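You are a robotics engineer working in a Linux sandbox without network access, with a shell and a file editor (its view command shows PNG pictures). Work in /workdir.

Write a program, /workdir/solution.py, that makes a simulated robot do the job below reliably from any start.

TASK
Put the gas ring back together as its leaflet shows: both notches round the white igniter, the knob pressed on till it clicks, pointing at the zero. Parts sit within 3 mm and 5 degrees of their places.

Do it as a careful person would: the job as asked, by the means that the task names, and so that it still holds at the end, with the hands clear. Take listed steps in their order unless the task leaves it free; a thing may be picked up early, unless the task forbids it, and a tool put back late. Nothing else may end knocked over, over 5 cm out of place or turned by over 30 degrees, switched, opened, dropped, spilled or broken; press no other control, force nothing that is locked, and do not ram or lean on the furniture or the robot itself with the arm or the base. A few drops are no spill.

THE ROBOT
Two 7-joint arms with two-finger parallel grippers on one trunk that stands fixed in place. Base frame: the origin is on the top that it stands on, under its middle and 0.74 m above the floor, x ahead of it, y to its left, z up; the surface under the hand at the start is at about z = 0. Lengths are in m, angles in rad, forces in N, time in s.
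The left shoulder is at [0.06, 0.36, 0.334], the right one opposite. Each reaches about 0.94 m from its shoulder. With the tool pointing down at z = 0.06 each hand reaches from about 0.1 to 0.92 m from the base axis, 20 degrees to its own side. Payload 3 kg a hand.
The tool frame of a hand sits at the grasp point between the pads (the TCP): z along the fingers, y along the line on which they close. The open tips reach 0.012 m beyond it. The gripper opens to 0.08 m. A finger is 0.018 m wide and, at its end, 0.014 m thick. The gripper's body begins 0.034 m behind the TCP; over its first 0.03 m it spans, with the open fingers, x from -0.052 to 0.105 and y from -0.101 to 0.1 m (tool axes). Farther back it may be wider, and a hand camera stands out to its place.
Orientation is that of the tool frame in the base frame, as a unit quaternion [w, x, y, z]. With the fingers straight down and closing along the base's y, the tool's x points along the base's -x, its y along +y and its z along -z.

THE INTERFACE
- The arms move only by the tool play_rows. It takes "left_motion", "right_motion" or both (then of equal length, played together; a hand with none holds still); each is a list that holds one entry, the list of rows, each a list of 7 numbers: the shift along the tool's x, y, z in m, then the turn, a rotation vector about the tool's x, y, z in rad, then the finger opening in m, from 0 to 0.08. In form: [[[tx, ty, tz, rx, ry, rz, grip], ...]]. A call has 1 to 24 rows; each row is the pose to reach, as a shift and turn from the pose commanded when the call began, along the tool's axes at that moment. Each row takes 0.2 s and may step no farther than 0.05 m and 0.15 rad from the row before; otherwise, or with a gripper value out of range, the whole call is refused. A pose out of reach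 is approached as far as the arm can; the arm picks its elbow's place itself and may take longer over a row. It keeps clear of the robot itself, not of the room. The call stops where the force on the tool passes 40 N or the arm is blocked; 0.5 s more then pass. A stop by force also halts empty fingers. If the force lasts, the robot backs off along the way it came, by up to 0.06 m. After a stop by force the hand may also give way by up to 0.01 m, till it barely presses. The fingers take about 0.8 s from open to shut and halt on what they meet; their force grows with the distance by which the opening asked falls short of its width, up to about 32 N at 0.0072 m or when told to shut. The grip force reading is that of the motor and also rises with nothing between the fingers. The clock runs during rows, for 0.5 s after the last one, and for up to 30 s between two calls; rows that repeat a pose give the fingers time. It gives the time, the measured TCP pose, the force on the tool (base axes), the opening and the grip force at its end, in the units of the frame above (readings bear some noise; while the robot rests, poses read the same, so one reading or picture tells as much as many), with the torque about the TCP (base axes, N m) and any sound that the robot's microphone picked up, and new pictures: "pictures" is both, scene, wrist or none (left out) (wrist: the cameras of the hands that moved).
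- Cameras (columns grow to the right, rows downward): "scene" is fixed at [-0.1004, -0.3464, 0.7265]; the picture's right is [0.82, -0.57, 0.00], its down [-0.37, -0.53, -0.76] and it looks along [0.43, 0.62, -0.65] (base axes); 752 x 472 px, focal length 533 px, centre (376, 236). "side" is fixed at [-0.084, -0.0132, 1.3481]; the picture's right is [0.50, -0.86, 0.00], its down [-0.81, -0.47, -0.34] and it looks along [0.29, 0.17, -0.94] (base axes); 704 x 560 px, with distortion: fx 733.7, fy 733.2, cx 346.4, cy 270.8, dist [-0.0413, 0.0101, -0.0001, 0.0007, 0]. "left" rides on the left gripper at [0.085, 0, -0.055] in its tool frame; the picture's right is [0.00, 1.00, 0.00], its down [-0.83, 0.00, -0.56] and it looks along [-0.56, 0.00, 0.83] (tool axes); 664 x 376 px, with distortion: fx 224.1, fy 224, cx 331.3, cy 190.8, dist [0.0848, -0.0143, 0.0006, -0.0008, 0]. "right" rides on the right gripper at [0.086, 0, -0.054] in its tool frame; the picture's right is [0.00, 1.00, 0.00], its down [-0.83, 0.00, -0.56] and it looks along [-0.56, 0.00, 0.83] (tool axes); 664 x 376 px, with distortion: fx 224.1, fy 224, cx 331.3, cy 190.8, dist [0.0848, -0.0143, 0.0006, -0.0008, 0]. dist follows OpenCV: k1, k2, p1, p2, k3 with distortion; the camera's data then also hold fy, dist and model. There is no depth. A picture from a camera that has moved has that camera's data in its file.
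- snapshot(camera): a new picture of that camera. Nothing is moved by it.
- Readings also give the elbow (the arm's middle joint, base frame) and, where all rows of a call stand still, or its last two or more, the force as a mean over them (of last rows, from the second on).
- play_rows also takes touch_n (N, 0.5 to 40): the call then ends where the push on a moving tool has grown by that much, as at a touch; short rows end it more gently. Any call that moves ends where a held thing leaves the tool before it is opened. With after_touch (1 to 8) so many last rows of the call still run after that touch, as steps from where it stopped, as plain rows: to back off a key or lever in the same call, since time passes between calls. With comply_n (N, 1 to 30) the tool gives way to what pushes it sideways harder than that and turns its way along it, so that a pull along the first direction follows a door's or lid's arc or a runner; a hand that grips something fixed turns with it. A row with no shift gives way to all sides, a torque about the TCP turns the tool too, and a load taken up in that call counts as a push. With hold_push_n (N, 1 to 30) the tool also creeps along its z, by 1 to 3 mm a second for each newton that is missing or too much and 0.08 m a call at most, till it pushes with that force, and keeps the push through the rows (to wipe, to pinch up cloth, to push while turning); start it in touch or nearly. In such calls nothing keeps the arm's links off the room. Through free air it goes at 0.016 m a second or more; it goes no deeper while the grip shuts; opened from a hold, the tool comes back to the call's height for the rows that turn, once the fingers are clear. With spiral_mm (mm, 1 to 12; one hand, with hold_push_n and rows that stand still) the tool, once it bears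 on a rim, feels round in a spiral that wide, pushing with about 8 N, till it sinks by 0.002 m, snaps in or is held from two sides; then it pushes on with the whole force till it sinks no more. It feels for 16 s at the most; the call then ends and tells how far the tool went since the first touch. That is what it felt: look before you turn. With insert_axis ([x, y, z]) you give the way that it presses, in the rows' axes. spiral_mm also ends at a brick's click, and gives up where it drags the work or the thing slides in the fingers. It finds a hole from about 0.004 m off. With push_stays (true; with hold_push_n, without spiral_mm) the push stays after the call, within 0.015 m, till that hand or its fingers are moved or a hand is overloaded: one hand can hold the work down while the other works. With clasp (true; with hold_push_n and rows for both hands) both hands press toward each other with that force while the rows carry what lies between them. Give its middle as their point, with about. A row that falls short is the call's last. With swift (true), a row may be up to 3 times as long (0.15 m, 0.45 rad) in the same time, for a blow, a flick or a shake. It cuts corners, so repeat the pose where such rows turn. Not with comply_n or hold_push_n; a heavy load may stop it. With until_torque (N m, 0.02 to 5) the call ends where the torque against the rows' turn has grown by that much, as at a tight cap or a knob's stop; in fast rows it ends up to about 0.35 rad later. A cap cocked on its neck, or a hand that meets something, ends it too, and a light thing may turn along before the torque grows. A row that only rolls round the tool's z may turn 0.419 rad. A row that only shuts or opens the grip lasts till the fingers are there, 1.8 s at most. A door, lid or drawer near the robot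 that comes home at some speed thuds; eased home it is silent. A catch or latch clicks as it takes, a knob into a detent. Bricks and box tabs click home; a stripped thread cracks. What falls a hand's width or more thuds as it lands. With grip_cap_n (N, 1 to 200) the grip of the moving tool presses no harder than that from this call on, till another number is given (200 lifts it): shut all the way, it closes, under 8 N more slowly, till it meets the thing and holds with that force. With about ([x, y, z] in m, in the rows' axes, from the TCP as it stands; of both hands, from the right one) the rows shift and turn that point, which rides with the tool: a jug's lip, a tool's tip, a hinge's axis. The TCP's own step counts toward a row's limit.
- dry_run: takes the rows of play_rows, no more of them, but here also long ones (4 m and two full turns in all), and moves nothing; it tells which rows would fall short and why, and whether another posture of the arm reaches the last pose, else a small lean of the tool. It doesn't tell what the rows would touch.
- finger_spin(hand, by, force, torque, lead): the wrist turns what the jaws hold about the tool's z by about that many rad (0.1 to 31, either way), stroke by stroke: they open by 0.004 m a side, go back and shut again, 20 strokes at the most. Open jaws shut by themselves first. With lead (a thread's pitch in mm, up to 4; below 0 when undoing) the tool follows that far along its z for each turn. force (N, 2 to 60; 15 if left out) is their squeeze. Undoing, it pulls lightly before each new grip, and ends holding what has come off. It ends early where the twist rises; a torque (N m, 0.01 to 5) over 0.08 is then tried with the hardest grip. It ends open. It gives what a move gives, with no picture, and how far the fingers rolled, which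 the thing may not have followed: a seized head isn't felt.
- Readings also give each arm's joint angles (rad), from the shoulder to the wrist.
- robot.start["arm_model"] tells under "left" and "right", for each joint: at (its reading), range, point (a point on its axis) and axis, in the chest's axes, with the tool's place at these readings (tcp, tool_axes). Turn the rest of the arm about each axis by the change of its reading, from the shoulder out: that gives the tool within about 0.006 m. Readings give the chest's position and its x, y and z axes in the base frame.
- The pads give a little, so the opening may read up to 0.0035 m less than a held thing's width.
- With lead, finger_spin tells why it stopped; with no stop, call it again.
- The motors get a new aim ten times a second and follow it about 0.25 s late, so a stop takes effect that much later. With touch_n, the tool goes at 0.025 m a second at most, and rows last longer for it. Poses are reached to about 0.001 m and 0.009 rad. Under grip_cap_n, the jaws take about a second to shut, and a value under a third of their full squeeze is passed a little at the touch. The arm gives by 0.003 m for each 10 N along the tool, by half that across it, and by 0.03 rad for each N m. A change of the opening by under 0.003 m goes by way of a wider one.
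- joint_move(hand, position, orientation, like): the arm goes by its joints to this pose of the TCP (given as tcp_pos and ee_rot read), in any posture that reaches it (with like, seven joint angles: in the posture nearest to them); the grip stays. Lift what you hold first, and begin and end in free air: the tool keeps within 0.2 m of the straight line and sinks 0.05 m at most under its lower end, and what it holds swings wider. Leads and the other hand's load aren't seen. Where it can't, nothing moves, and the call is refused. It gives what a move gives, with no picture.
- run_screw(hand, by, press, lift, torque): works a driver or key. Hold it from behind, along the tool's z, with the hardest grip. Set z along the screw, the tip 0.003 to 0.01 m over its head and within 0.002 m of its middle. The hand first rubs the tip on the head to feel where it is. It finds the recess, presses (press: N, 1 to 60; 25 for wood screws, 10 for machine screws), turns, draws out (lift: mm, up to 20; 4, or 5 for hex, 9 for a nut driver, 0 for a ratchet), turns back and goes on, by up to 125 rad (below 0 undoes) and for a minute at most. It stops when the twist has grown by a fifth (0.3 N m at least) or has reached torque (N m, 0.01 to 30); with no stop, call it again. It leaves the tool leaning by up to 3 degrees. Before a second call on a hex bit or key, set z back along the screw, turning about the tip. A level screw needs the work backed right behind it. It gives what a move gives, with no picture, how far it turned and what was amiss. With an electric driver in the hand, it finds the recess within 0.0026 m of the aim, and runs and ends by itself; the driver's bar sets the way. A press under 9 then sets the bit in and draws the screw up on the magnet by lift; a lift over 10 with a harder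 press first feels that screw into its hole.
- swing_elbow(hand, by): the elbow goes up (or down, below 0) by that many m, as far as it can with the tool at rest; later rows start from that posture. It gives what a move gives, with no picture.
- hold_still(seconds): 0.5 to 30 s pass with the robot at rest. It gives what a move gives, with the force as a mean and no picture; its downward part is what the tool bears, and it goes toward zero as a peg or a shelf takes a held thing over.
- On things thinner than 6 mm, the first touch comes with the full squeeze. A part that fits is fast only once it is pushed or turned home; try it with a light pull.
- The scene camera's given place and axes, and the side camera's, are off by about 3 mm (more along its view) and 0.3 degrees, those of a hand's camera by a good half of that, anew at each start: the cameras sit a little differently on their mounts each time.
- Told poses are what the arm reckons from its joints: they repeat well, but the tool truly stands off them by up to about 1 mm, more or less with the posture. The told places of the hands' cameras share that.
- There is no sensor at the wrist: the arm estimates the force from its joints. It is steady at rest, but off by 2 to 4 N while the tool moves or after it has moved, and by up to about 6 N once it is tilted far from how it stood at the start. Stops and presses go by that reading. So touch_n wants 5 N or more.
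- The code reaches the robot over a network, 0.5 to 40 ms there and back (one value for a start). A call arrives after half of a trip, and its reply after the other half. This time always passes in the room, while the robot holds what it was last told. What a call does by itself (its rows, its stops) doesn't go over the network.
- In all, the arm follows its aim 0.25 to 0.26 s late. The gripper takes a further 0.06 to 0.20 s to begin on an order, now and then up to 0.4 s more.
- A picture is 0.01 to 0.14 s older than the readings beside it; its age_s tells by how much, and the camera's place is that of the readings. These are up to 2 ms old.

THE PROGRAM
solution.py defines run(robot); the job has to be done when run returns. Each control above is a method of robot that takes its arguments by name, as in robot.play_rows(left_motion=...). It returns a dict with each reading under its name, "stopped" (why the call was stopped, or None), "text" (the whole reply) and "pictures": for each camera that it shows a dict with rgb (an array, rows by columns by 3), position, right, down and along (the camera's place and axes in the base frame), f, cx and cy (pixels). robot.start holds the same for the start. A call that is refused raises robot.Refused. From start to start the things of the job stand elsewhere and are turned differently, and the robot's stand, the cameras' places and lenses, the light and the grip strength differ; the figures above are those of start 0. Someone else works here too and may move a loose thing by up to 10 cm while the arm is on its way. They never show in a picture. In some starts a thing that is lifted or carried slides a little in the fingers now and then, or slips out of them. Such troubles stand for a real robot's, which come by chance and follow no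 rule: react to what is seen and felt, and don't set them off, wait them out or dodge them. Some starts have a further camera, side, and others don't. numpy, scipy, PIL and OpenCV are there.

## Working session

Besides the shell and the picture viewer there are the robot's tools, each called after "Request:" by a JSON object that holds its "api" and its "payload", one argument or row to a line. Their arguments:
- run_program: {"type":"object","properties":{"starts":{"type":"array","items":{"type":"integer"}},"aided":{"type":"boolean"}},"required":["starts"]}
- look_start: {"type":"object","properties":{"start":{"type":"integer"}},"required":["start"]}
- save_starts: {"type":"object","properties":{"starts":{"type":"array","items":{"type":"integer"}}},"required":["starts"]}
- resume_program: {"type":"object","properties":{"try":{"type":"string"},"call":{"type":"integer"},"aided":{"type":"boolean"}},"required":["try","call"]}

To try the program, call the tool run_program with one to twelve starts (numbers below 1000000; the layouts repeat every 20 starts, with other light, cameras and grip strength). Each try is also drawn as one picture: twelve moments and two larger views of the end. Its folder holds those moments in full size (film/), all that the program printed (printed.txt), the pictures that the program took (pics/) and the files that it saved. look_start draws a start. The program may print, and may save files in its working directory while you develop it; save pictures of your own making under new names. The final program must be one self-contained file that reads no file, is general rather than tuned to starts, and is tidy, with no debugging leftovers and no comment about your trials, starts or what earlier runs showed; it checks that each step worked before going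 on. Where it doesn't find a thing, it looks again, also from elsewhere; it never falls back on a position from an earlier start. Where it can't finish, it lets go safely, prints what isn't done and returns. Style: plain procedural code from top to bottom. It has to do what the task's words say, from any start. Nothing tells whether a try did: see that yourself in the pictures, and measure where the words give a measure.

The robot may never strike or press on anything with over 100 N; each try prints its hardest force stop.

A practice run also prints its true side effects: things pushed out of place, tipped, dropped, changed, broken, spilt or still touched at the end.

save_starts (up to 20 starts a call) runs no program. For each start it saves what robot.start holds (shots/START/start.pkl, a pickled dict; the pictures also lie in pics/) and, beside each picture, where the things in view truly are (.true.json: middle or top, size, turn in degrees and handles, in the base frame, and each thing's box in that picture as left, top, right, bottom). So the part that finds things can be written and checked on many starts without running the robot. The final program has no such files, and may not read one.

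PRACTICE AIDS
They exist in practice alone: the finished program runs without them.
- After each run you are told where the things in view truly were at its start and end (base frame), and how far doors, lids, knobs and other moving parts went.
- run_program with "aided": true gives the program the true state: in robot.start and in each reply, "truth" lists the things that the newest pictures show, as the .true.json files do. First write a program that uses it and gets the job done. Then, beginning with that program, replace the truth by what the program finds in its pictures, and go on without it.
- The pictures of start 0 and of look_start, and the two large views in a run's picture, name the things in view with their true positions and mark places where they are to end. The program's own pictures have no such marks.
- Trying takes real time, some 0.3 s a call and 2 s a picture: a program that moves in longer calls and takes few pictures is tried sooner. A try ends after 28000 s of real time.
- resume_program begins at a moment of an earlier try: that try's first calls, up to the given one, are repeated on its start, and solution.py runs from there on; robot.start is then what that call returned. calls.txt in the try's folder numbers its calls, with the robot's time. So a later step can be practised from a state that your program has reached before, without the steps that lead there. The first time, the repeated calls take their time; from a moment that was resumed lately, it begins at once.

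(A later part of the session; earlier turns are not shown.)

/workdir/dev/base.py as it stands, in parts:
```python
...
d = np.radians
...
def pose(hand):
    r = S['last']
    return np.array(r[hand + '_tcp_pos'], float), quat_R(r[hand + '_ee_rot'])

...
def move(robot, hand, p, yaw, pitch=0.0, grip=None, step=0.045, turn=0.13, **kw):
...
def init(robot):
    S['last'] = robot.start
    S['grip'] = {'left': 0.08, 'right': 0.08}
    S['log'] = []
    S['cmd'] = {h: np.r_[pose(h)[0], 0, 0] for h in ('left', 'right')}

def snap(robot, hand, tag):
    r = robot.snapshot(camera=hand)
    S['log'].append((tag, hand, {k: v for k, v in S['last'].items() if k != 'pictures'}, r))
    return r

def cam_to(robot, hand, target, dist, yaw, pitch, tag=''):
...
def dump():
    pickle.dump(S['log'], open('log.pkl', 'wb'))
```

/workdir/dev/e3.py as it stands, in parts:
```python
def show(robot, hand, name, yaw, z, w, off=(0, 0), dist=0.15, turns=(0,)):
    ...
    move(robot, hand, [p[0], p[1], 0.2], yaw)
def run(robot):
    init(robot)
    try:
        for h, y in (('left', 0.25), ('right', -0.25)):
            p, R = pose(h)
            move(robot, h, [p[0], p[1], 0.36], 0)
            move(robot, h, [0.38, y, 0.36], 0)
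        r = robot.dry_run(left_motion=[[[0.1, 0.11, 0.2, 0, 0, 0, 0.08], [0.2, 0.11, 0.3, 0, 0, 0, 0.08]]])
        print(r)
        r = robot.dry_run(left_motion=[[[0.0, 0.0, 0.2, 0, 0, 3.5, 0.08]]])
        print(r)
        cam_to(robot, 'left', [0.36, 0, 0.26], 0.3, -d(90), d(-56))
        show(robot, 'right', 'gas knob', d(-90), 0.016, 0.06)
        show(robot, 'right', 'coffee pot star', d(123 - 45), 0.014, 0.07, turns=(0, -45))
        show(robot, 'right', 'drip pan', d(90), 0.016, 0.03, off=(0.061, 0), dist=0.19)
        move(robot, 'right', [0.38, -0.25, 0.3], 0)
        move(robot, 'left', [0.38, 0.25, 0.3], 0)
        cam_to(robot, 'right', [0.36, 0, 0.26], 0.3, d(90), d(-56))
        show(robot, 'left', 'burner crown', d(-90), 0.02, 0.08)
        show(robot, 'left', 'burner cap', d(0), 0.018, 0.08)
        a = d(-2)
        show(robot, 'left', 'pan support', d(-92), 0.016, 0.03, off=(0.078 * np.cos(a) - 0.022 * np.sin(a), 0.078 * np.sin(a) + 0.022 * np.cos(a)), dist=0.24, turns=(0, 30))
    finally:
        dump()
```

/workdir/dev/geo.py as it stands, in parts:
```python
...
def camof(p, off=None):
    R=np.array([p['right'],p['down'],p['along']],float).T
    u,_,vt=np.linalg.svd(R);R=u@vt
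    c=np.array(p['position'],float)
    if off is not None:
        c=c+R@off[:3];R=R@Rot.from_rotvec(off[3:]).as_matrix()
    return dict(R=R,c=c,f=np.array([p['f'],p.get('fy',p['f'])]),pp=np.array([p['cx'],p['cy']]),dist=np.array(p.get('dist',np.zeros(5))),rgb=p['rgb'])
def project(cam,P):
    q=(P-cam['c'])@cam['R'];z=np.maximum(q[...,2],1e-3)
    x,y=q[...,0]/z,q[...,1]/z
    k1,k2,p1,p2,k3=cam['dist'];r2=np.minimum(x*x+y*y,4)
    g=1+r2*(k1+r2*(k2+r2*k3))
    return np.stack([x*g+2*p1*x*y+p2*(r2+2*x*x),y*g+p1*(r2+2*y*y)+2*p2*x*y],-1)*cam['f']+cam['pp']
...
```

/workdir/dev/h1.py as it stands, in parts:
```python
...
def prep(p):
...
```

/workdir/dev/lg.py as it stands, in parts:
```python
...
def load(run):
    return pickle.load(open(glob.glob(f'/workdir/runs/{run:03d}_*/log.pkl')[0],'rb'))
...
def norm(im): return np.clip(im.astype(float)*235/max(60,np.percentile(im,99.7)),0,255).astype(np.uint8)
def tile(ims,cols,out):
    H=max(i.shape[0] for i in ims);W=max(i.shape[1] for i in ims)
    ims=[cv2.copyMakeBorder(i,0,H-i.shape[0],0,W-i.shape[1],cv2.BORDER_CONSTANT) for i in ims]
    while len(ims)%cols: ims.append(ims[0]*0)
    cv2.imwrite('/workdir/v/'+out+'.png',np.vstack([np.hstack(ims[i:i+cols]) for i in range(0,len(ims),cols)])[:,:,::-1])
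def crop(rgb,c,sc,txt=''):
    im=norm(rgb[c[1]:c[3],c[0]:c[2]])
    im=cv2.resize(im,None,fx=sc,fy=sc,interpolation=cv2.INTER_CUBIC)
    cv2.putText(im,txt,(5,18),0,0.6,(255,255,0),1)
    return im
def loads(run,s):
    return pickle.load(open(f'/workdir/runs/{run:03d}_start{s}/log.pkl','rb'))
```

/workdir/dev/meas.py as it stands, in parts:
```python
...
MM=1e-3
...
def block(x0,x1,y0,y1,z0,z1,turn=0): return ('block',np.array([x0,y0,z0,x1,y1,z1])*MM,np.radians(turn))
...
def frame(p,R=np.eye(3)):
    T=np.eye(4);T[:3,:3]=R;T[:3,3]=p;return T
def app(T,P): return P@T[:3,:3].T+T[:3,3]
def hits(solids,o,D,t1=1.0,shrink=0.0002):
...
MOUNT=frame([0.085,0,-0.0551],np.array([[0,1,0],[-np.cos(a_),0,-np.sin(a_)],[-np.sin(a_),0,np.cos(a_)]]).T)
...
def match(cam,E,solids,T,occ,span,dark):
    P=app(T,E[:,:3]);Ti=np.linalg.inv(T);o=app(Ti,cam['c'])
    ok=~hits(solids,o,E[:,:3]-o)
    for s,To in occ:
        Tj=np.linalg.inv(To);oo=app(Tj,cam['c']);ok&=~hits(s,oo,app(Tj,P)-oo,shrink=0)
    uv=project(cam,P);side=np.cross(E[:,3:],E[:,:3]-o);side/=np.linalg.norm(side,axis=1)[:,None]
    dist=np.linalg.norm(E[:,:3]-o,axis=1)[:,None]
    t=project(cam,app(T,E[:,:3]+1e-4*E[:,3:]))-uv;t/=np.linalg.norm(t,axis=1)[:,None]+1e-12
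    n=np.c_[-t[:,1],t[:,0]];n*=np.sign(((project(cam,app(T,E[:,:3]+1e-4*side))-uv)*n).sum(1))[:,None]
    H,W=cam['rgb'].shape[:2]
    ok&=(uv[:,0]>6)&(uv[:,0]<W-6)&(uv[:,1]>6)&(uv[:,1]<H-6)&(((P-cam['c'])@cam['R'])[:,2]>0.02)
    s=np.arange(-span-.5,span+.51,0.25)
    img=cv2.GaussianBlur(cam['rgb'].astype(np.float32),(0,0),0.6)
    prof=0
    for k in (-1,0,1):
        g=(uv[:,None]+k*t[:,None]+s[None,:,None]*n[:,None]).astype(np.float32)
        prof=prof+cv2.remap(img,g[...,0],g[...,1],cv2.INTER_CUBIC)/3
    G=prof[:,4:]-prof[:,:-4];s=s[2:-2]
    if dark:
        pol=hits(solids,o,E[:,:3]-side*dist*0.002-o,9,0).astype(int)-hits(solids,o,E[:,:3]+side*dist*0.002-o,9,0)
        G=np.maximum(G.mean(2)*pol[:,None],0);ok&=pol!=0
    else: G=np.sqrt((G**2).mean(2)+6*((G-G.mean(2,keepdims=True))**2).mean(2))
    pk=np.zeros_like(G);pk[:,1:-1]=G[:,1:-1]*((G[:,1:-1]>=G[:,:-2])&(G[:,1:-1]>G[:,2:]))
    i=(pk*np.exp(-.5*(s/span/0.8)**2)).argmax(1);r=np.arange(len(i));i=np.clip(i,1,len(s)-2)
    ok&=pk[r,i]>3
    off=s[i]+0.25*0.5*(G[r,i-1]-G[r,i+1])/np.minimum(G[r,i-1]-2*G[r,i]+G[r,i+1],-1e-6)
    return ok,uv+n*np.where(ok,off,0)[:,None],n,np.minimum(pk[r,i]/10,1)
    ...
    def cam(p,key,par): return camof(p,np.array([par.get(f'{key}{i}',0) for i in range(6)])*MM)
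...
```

View /workdir/v/a.png

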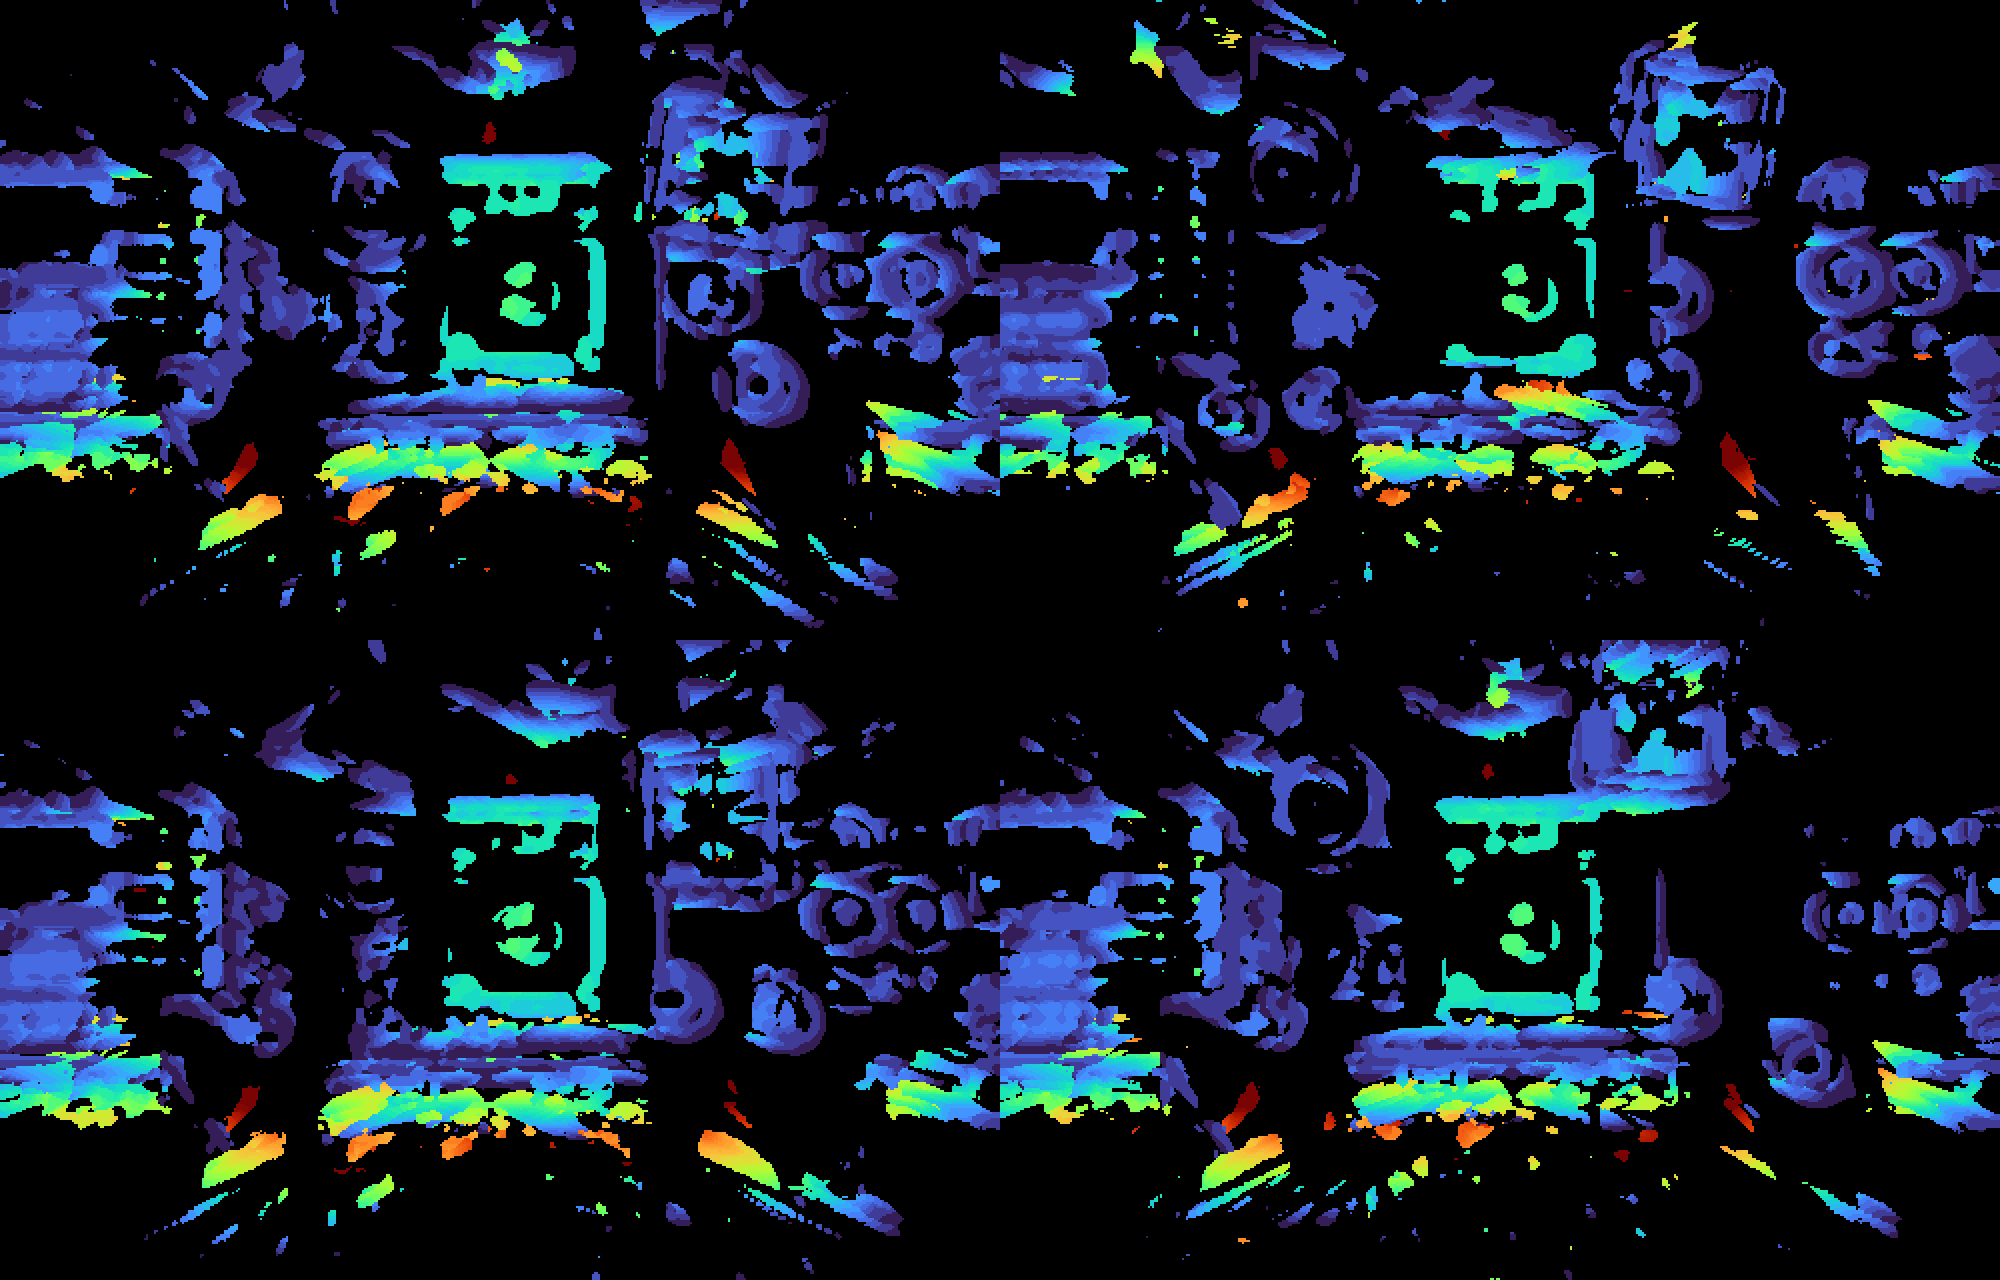

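```bash
cd /workdir/dev; python3 - <<'E'
from h1 import *
ims=[]
for s,i in ((12,1),(12,5),(12,11),(0,4),(0,10),(11,11)):
    p=pic(loads(6,s)[i]);cam,K,f,q=prep(p)
    im=norm(cv2.undistort(p['rgb'],K,cam['dist']))
    c,_=cv2.findContours((f[...,3]<.5).astype(np.uint8),0,1);cv2.drawContours(im,c,-1,(255,0,0),1)
    ims.append(im)
tile(ims,3,'a')
E
```

```text
(no output)
```

View /workdir/v/a.png

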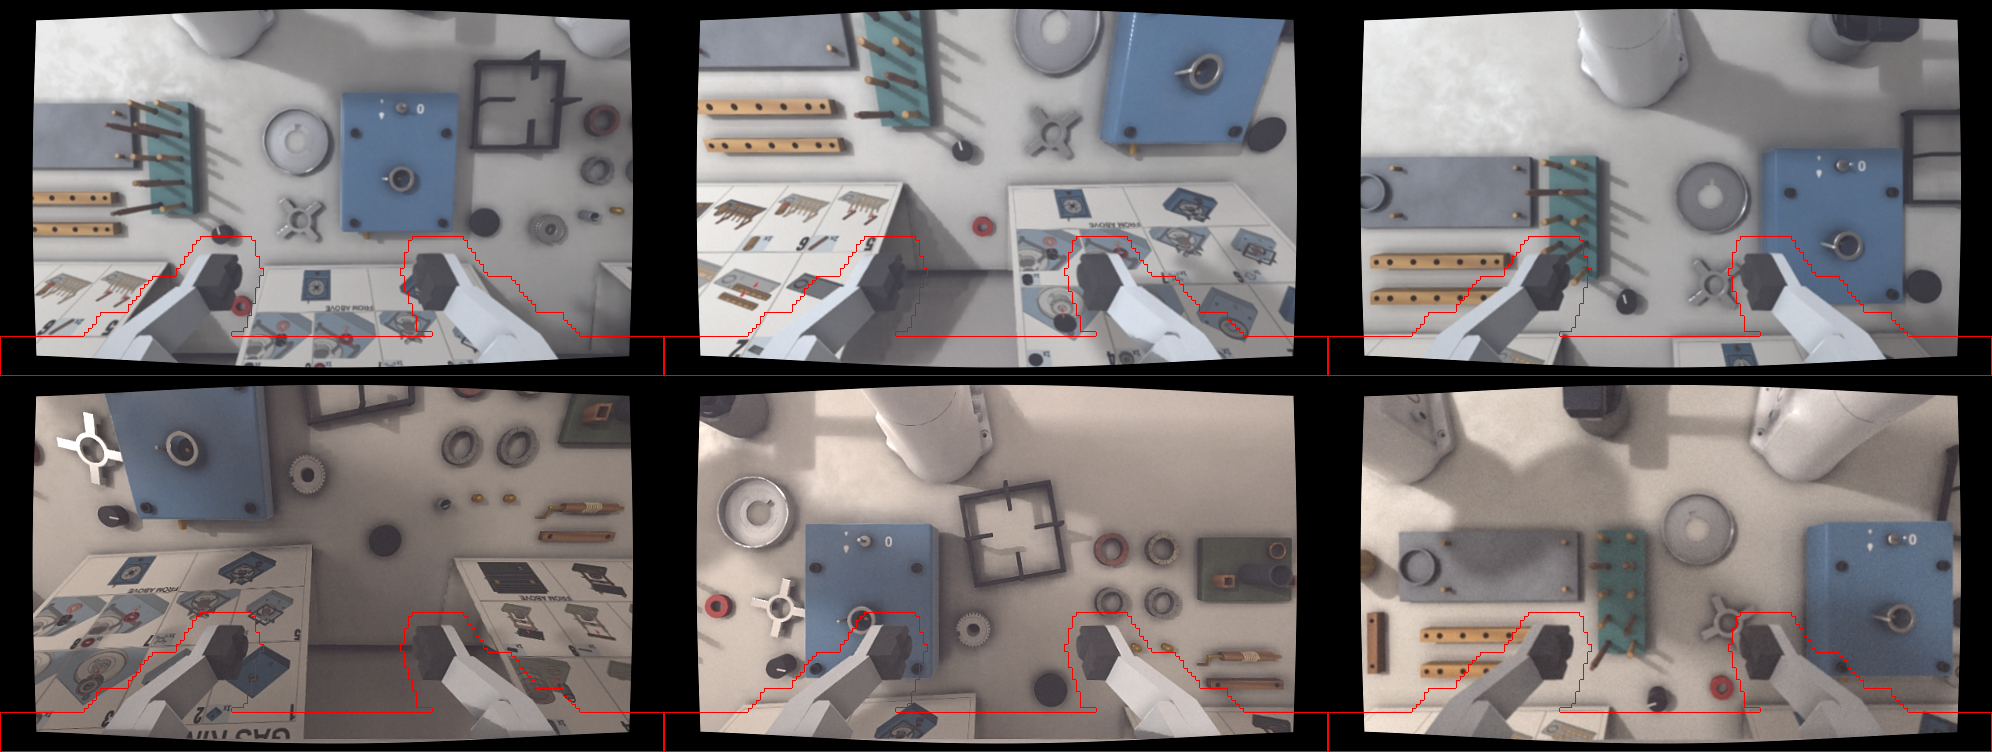

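```bash
cd /workdir/dev; cat > h2.py <<'E'
from meas import *
import time
CELL=0.0025
def fingers(w):
    w=w*500
    return [b for t in (0,180) for b in (block(-9.5,9.5,w-2,w+14.5,-7,12.5,t),block(-10,10,w+6,w+20,-15,-6,t),block(-10,10,w+10,w+25,-23,-14,t),block(-11,11,w+8,w+27,-40,-22,t))]+[block(-18,18,-100,100,-70,-36)]
def prep(p):
    cam=camof(p);H,W=cam['rgb'].shape[:2]
    K=np.array([[cam['f'][0],0,cam['pp'][0]],[0,cam['f'][1],cam['pp'][1]],[0,0,1]])
    im=cv2.undistort(cam['rgb'],K,cam['dist']).astype(np.float32)
    u,v=np.meshgrid(np.arange(0,W,4)+1.5,np.arange(0,H,4)+1.5)
    D=(np.stack([u,v,u*0+1],-1).reshape(-1,3)@np.linalg.inv(K).T)@MOUNT[:3,:3].T
    m=hits(fingers(0.08),MOUNT[:3,3],D,9,-0.002).reshape(u.shape)
    m=cv2.resize((~m).astype(np.uint8),(W,H),interpolation=cv2.INTER_NEAREST)&cv2.undistort(np.ones((H,W),np.uint8),K,cam['dist'])
    m=cv2.erode(m,np.ones((7,7))).astype(np.float32)
    blur=lambda a,s:cv2.GaussianBlur(a,(0,0),s)
    l=np.log(blur(im,1.0)+15);g=l.mean(2)
    f=np.dstack([g,1.5*(l[...,0]-l[...,2]),3*(l[...,1]-g)])
    f-=np.median(f[m>0],axis=0)
    ch=np.hypot(f[...,1],f[...,2])
    col=cv2.dilate((ch>0.2).astype(np.float32),np.ones((3,3)))*m
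    f=(f-blur(f*m[...,None],4)/(blur(m,4)[...,None]+1e-3))*m[...,None]
    f=f/np.sqrt(blur((f*f).sum(2),3)+0.04**2)[...,None]
    return cam,K,np.dstack([f,m]),np.dstack([(f*f).sum(2),col])
def heightmap(views,x0,y0,nx,ny):
    V=[prep(p) for p in views]
    zs=np.arange(0,0.19,0.003)
    Sc=[];Hu=[]
    for z in zs:
        S=0;Q=0
        for cam,K,f,q in V:
            A=K@cam['R'].T@np.array([[0,CELL,x0-cam['c'][0]],[CELL,0,y0-cam['c'][1]],[0,0,z-cam['c'][2]]])
            S=S+cv2.warpPerspective(f,A,(ny,nx),flags=cv2.INTER_LINEAR|cv2.WARP_INVERSE_MAP)
            Q=Q+cv2.warpPerspective(q,A,(ny,nx),flags=cv2.INTER_LINEAR|cv2.WARP_INVERSE_MAP)
        n=S[...,3]
        Hu.append((n>2.5)&(Q[...,1]>0.85*n));Q=Q[...,0]
        cov=(S[...,0]**2+S[...,1]**2+S[...,2]**2-Q)/np.maximum(n*(n-1),1)
        var=Q/np.maximum(n,1)
        b=lambda a:cv2.GaussianBlur(a,(0,0),1.8)
        Sc.append(b(cov)/(b(var)+0.06)*(n>2.5))
    return zs,np.array(Sc),np.array(Hu)
if __name__=='__main__':
  ims=[]
  for s in (0,7,11,12,13,14):
    L=loads(6,s);t=time.time()
    y={0:.26,7:.01,11:.46,12:-.04,13:.01,14:.01}[s]
    zs,Sc,Hu=heightmap([pic(e) for e in L],0,y-0.65,320,500)
    best=[]
    for sl in (0.45,0.5,0.53,0.56,0.6,0.65,0.7):
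        A=np.mean([np.roll(np.maximum(Sc[i],0)**2,-int(round(z*sl/CELL)),0) for i,z in enumerate(zs) if z<0.15],0)
        best.append((A.max(0).mean(),sl,A))
    print(time.time()-t,[(round(b[0],3),b[1]) for b in best])
    A=max(best,key=lambda b:b[0])[2]
    h=(np.cumprod(Hu[4:],0).sum(0)+4)*0.003*Hu[4]
    im=cv2.applyColorMap(np.clip(h/0.2*255+10,0,255).astype(np.uint8),cv2.COLORMAP_TURBO)[:,:,::-1]*(h>0)[...,None]
    im=im.astype(np.uint8).copy()
    for j in range(500):
        im[A[:,j].argmax(),j]=255;im[319-int(A[:,j].max()*150),j]=(255,0,255)
    im[319-15,::5]=255;im[319-30,::5]=255
    ims.append(cv2.resize(im,None,fx=1.33,fy=1.33,interpolation=0))
  tile(ims,3,'a')
E
python3 h2.py | sed 's/np.float32//g'
```

```text
3.665822982788086 [((0.234), 0.45), ((0.245), 0.5), ((0.252), 0.53), ((0.256), 0.56), ((0.257), 0.6), ((0.249), 0.65), ((0.235), 0.7)]
3.7253341674804688 [((0.27), 0.45), ((0.282), 0.5), ((0.288), 0.53), ((0.291), 0.56), ((0.291), 0.6), ((0.279), 0.65), ((0.263), 0.7)]
3.404454469680786 [((0.24), 0.45), ((0.25), 0.5), ((0.256), 0.53), ((0.258), 0.56), ((0.258), 0.6), ((0.247), 0.65), ((0.233), 0.7)]
3.7116875648498535 [((0.259), 0.45), ((0.27), 0.5), ((0.276), 0.53), ((0.28), 0.56), ((0.281), 0.6), ((0.273), 0.65), ((0.259), 0.7)]
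3.5338497161865234 [((0.251), 0.45), ((0.257), 0.5), ((0.261), 0.53), ((0.264), 0.56), ((0.264), 0.6), ((0.254), 0.65), ((0.24), 0.7)]
3.6723780632019043 [((0.254), 0.45), ((0.267), 0.5), ((0.273), 0.53), ((0.277), 0.56), ((0.278), 0.6), ((0.27), 0.65), ((0.259), 0.7)]
```

View /workdir/v/a.png

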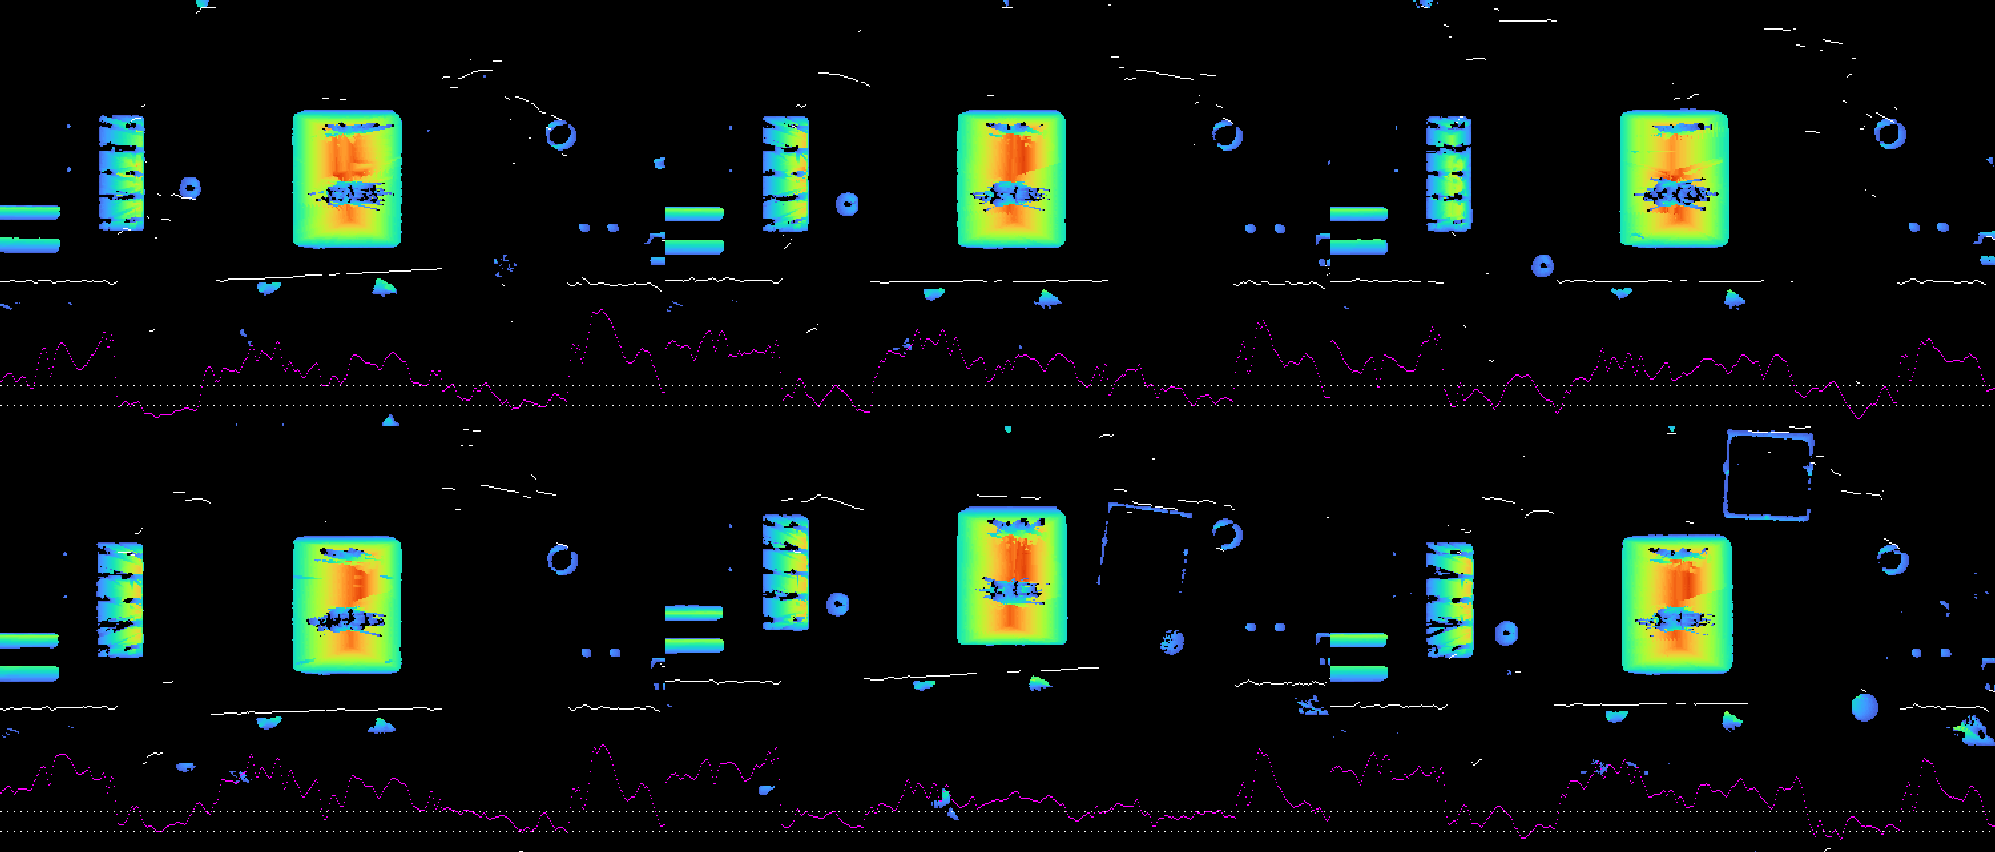

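```bash
cd /workdir/dev; python3 - <<'E'
import re
s=open('h2.py').read()
s=s.replace("ch=np.hypot(f[...,1],f[...,2])","ch=l[...,0]-l[...,1];ch-=np.median(ch[m>0])").replace("(ch>0.2)","(ch>0.07)").replace("0.85*n","0.7*n")
s=s[:s.index("    best=[]")]+'''
    A=np.mean([np.roll(np.maximum(Sc[i],0)**2,-int(round(z*0.577/CELL)),0) for i,z in enumerate(zs) if z<0.15],0)
    i0=int((0.46 if s!=13 else 0.41)/CELL);A[:i0]=0;A[i0+50:]=0
    h=(np.cumprod(Hu[10:],0).sum(0)+10)*0.003*Hu[10]
    low=Sc[:12];hl=zs[low.argmax(0)]*(low.max(0)>0.5)*(low.argmax(0)<11)
    h=np.maximum(h,hl*(hl>0.005))
    im=cv2.applyColorMap(np.clip(h/0.2*255+10,0,255).astype(np.uint8),cv2.COLORMAP_TURBO)[:,:,::-1]*(h>0)[...,None]
    im=im.astype(np.uint8).copy()
    X=0.414-(s==13)*0.05
    print(s,[[int(1000*h[int((X-.044*a)/CELL)-3:,int((0.65-0.403-.044*b)/CELL)-3:][:7,:7].max()) for a in range(5)] for b in range(2)])
    for j in range(500):
        if A[:,j].max()>0.15: im[A[:,j].argmax(),j]=255
        im[319-int(A[:,j].max()*150),j]=(255,0,255)
    lc={0:.221,7:-.03,11:.46,12:-.084,13:-.045,14:.001}[s]
    for e in (lc-.21,lc+.21,y-0.45): im[200::3,int((e-y+.65)/CELL)]=(0,255,0)
    im[319-15,::5]=255;im[319-30,::5]=255
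    ims.append(cv2.resize(im,None,fx=1.33,fy=1.33,interpolation=0))
  tile(ims,3,'a')
'''
open('h2.py','w').write(s)
E
python3 h2.py
```

```text
0 [[87, 120, 87, 165, 87], [111, 81, 81, 126, 84]]
7 [[93, 123, 90, 129, 90], [30, 81, 72, 33, 81]]
11 [[87, 123, 87, 129, 87], [30, 87, 90, 123, 84]]
12 [[93, 123, 87, 165, 87], [30, 81, 33, 123, 78]]
13 [[90, 123, 93, 117, 87], [30, 81, 72, 114, 81]]
14 [[93, 24, 81, 24, 87], [30, 81, 30, 30, 30]]
```

View /workdir/v/a.png

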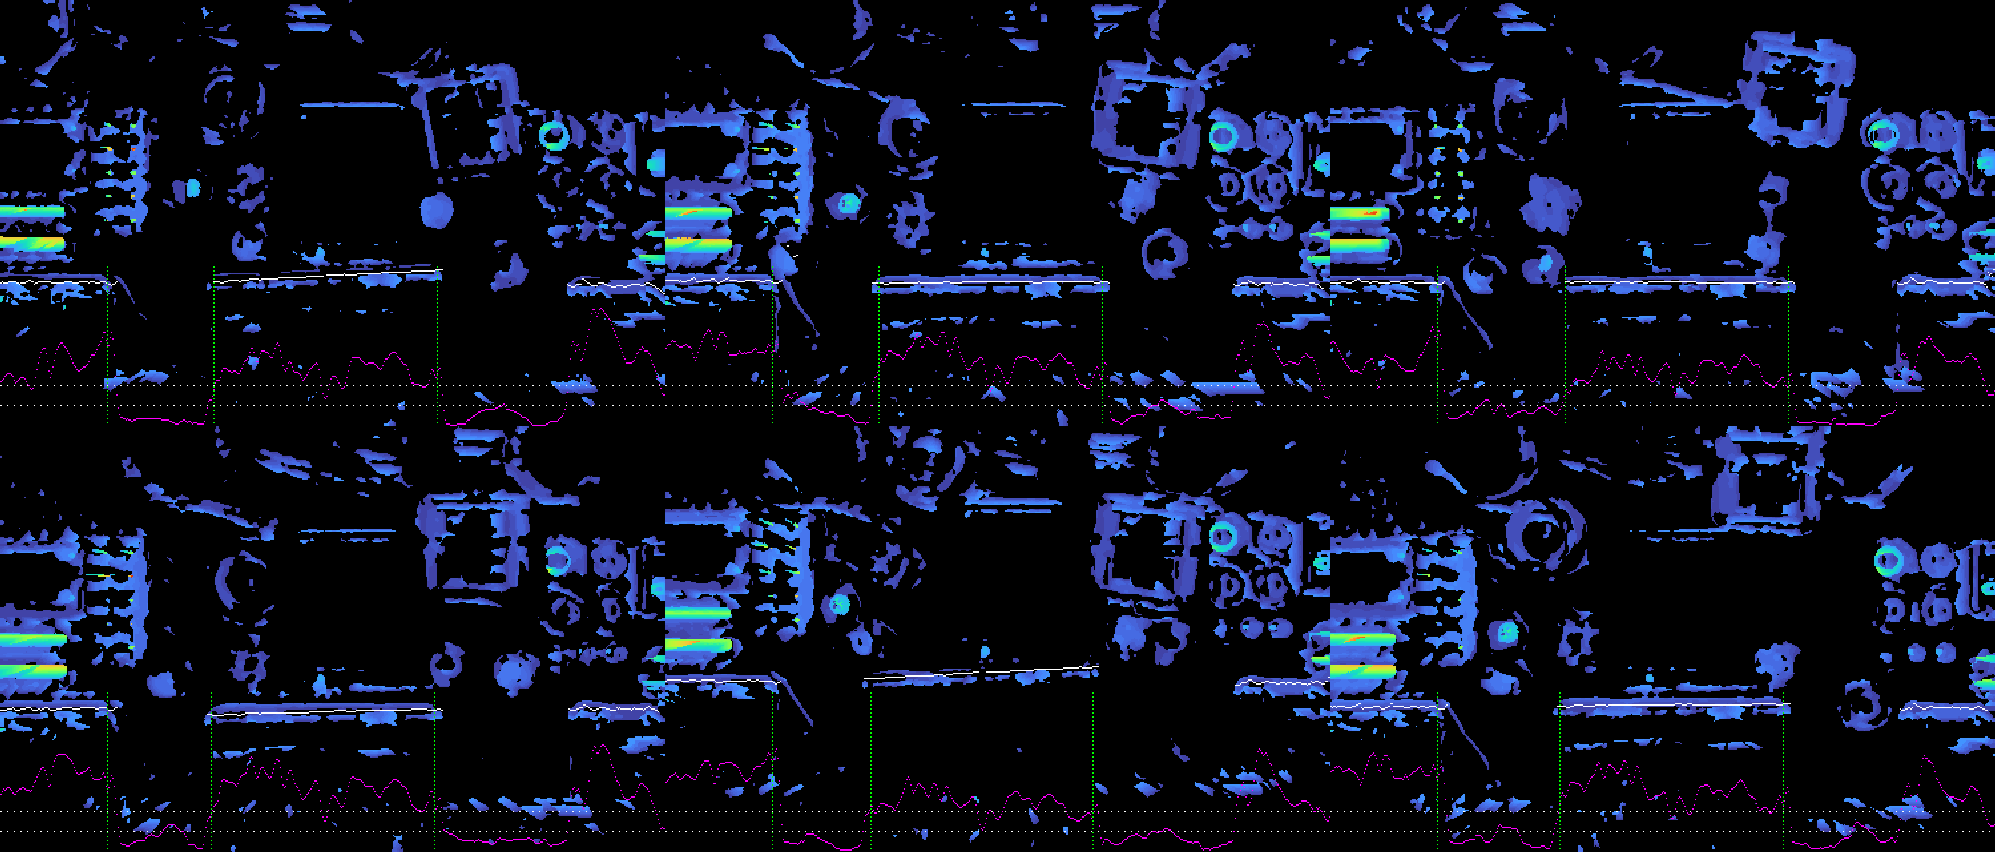

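```bash
cd /workdir; python3 - <<'E'
s=open('dev/e3.py').read()
s=s[:s.index('def run(robot)')]+'''
def run(robot):
    init(robot)
    try:
        for h, y in (('left', 0.25), ('right', -0.25)):
            p, R = pose(h)
            move(robot, h, [p[0], p[1], 0.36], 0)
            move(robot, h, [0.40, y, 0.36], 0)
        cam_to(robot, 'left', [0.40, -0.1, 0.33], 0.3, -d(90), d(-56))
        for a in (-90, -45, 0, 45, 90, 180):
            move(robot, 'right', [0.40, -0.1, 0.27], d(a))
            S['last'] = robot.hold_still(seconds=0.5)
            snap(robot, 'left', 'hand%d' % a)
        cam_to(robot, 'left', [0.36, 0, 0.26], 0.3, -d(90), d(-56))
        show(robot, 'right', 'drip pan', d(100), 0.016, 0.03, off=(0.061 * np.cos(d(10)), 0.061 * np.sin(d(10))), dist=0.19)
        move(robot, 'right', [0.42, -0.3, 0.3], 0)
        move(robot, 'left', [0.40, 0.2, 0.3], 0)
        C = [0.264, 0.12, 0.03]
        for yaw, pit, dist in ((0, 30, 0.24), (-50, 20, 0.2), (-140, 0, 0.26), (-190, -15, 0.27), (-190, -35, 0.29)):
            cam_to(robot, 'left', C, dist, d(yaw), d(pit), 'support')
        move(robot, 'left', [0.40, 0.15, 0.25], d(-180))
        cam_to(robot, 'right', [0.36, 0, 0.26], 0.27, d(90), d(-56))
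        a = d(-7)
        show(robot, 'left', 'pan support', d(-187), 0.049, 0.03, off=(0.05 * np.cos(a), 0.05 * np.sin(a)), dist=0.27, turns=(0, -45, -90))
    finally:
        dump()
'''
open('dev/e5.py','w').write(s)
E
cat dev/base.py dev/e5.py > solution.py
```

```text
(no output)
```

Request:
{"api": "run_program", "payload": {
  "starts": [15],
  "aided": true
}}

```text
start 15: the program ran to its end; ended at 119 s after 90 calls; force stops 0; side effects: none; picture: runs/007_start15/film.png
truly, at the start (base frame, m): drip pan middle [0.297, -0.311, 0.007], turned -77.0 degrees; burner crown middle [0.414, 0.084, 0.011], turned -7.0 degrees; burner cap middle [0.472, 0.181, 0.007], turned 117.0 degrees; pan support middle [0.264, 0.12, 0.025], turned 83.0 degrees; coffee pot star middle [0.453, -0.266, 0.006], turned 6.0 degrees; knob collar middle [0.445, -0.417, 0.004], turned 86.0 degrees; gas knob middle [0.544, -0.408, 0.011], turned 178.0 degrees; gas ring leaflet middle [0.624, -0.116, 0.133], turned -90.0 degrees; tall peg middle [0.37, -0.493, 0.062], turned 90.0 degrees; tall peg middle [0.414, -0.537, 0.062], turned 90.0 degrees; short peg middle [0.414, -0.493, 0.041], turned 90.0 degrees; tall peg middle [0.282, -0.493, 0.062], turned 90.0 degrees; short peg middle [0.326, -0.493, 0.041], turned 90.0 degrees; short peg middle [0.37, -0.537, 0.041], turned 90.0 degrees; tall peg middle [0.282, -0.537, 0.062], turned 90.0 degrees; short peg middle [0.326, -0.537, 0.041], turned 90.0 degrees
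truly, at the end (base frame, m): drip pan middle [0.296, -0.308, 0.007], turned -79.0 degrees; burner crown middle [0.414, 0.084, 0.011], turned -7.0 degrees; burner cap middle [0.472, 0.181, 0.007], turned 117.0 degrees; pan support middle [0.195, 0.17, 0.025], turned 81.0 degrees; coffee pot star middle [0.453, -0.266, 0.006], turned 6.0 degrees; knob collar middle [0.445, -0.417, 0.004], turned 86.0 degrees; gas knob middle [0.544, -0.408, 0.011], turned 178.0 degrees; gas ring middle [0.346, -0.09, 0.042], turned -90.0 degrees; grey stone ring middle [0.346, 0.315, 0.006], turned 90.0 degrees; red stone ring middle [0.251, 0.315, 0.006], turned 123.0 degrees; toy pail middle [0.436, 0.3, 0.017], turned 120.0 degrees; roof knob middle [0.426, 0.36, 0.009], turned 90.0 degrees; gas ring leaflet middle [0.624, -0.116, 0.133], turned -90.0 degrees; grey stone ring middle [0.346, 0.405, 0.006], turned 112.0 degrees; cream stone ring middle [0.251, 0.405, 0.006], turned 101.0 degrees; roof knob middle [0.426, 0.415, 0.009], turned 90.0 degrees
grip 0 0.0015 43.6 [-0.2, 1.1, 0.9] None 39.5
[-1.0, 0.4, -1.2] [-0.07, -0.16, -0.03] [{'name': 'drip pan', 'centre': [0.296, -0.308, 0.19], 'size': [0.124, 0.124, 0.013], 'yaw': -79.0, 'tilt': 0, 'foot_top_z': [0.183, 0.197]}]
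drip pan side err [-1.  -1.  -0.4] [-0.6 -0.7 -0.3] [-0.1  -0.   -0.18]
grip 0.03 0.0305 0.1 [0.1, 1.4, 0.7] None 53.3
support err [-0.2 -0.5 -0.3] [-0.  -0.4 -0.1] [-0.19 -0.09  0.17]
support err [ 0.1 -0.7  0.2] [ 0.  -0.5  0.1] [ 0.1   0.04 -0.01]
support err [-0.6 -0.3 -0.2] [-0.5 -0.4 -0.1] [ 0.11  0.04 -0.01]
support err [-0.3 -0.6  0.3] [-0.5 -0.6  0.2] [-0.06 -0.12 -0.06]
support err [-0.6 -0.2 -0.6] [-0.5 -0.4 -0.1] [-0.13 -0.05  0.05]
grip 0 0.0 34.2 [-1.3, -0.2, 1.7] None 88.0
[-1.8, -0.6, -0.5] [0.15, -0.02, 0.03] [{'name': 'pan support', 'centre': [0.195, 0.17, 0.025], 'size': [0.163, 0.163, 0.05], 'yaw': 81.0, 'tilt': 0, 'foot_top_z': [0.0, 0.05]}]
pan support side err [-0.6 -0.4 -0.4] [-0.7  0.1 -0.5] [ 0.1  -0.07 -0.04]
grip 0.03 0.03 0.0 [-1.3, -0.5, 1.7] None 115.8
```

```bash
cd /workdir/dev; python3 - <<'E'
from meas import *
L=load(7)
print([(i,e[0]) for i,e in enumerate(L)])
def sect(e,h,axis):
    q=e[2][h+'_ee_rot'];T=frame(e[2][h+'_tcp_pos'],Rot.from_quat([*q[1:],q[0]]).as_matrix())
    a,z=np.meshgrid(np.arange(-130,130,.4),np.arange(-200,30,.4))
    P=np.stack([a*(axis==0),a*(axis==1),z],-1)*MM
    cam=camof(pic(e));uv=project(cam,app(T,P)).astype(np.float32)
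    im=norm(cv2.remap(cam['rgb'],uv[...,0],uv[...,1],cv2.INTER_CUBIC)).copy()
    for u in range(0,650,25):
        for v in range(0,575,25): cv2.circle(im,(u,v),2 if (u-325)%125==0 and v%125==0 else 1,(255,0,0),-1)
    return im
tile([sect(L[2],'right',0),sect(L[5],'right',0),sect(L[4],'right',1)]+[crop(pic(e)['rgb'],(172,70,492,330),2,e[0]) for e in L if e[0] in('drip pan side','pan support lifted','pan support side-90')],3,'a')
E
```

```text
[(0, 'hand-90'), (1, 'hand-45'), (2, 'hand0'), (3, 'hand45'), (4, 'hand90'), (5, 'hand180'), (6, 'drip pan above'), (7, 'drip pan gripped'), (8, 'drip pan lifted'), (9, 'drip pan side'), (10, 'support'), (11, 'support'), (12, 'support'), (13, 'support'), (14, 'support'), (15, 'pan support above'), (16, 'pan support gripped'), (17, 'pan support lifted'), (18, 'pan support side'), (19, 'pan support side-45'), (20, 'pan support side-90')]
```

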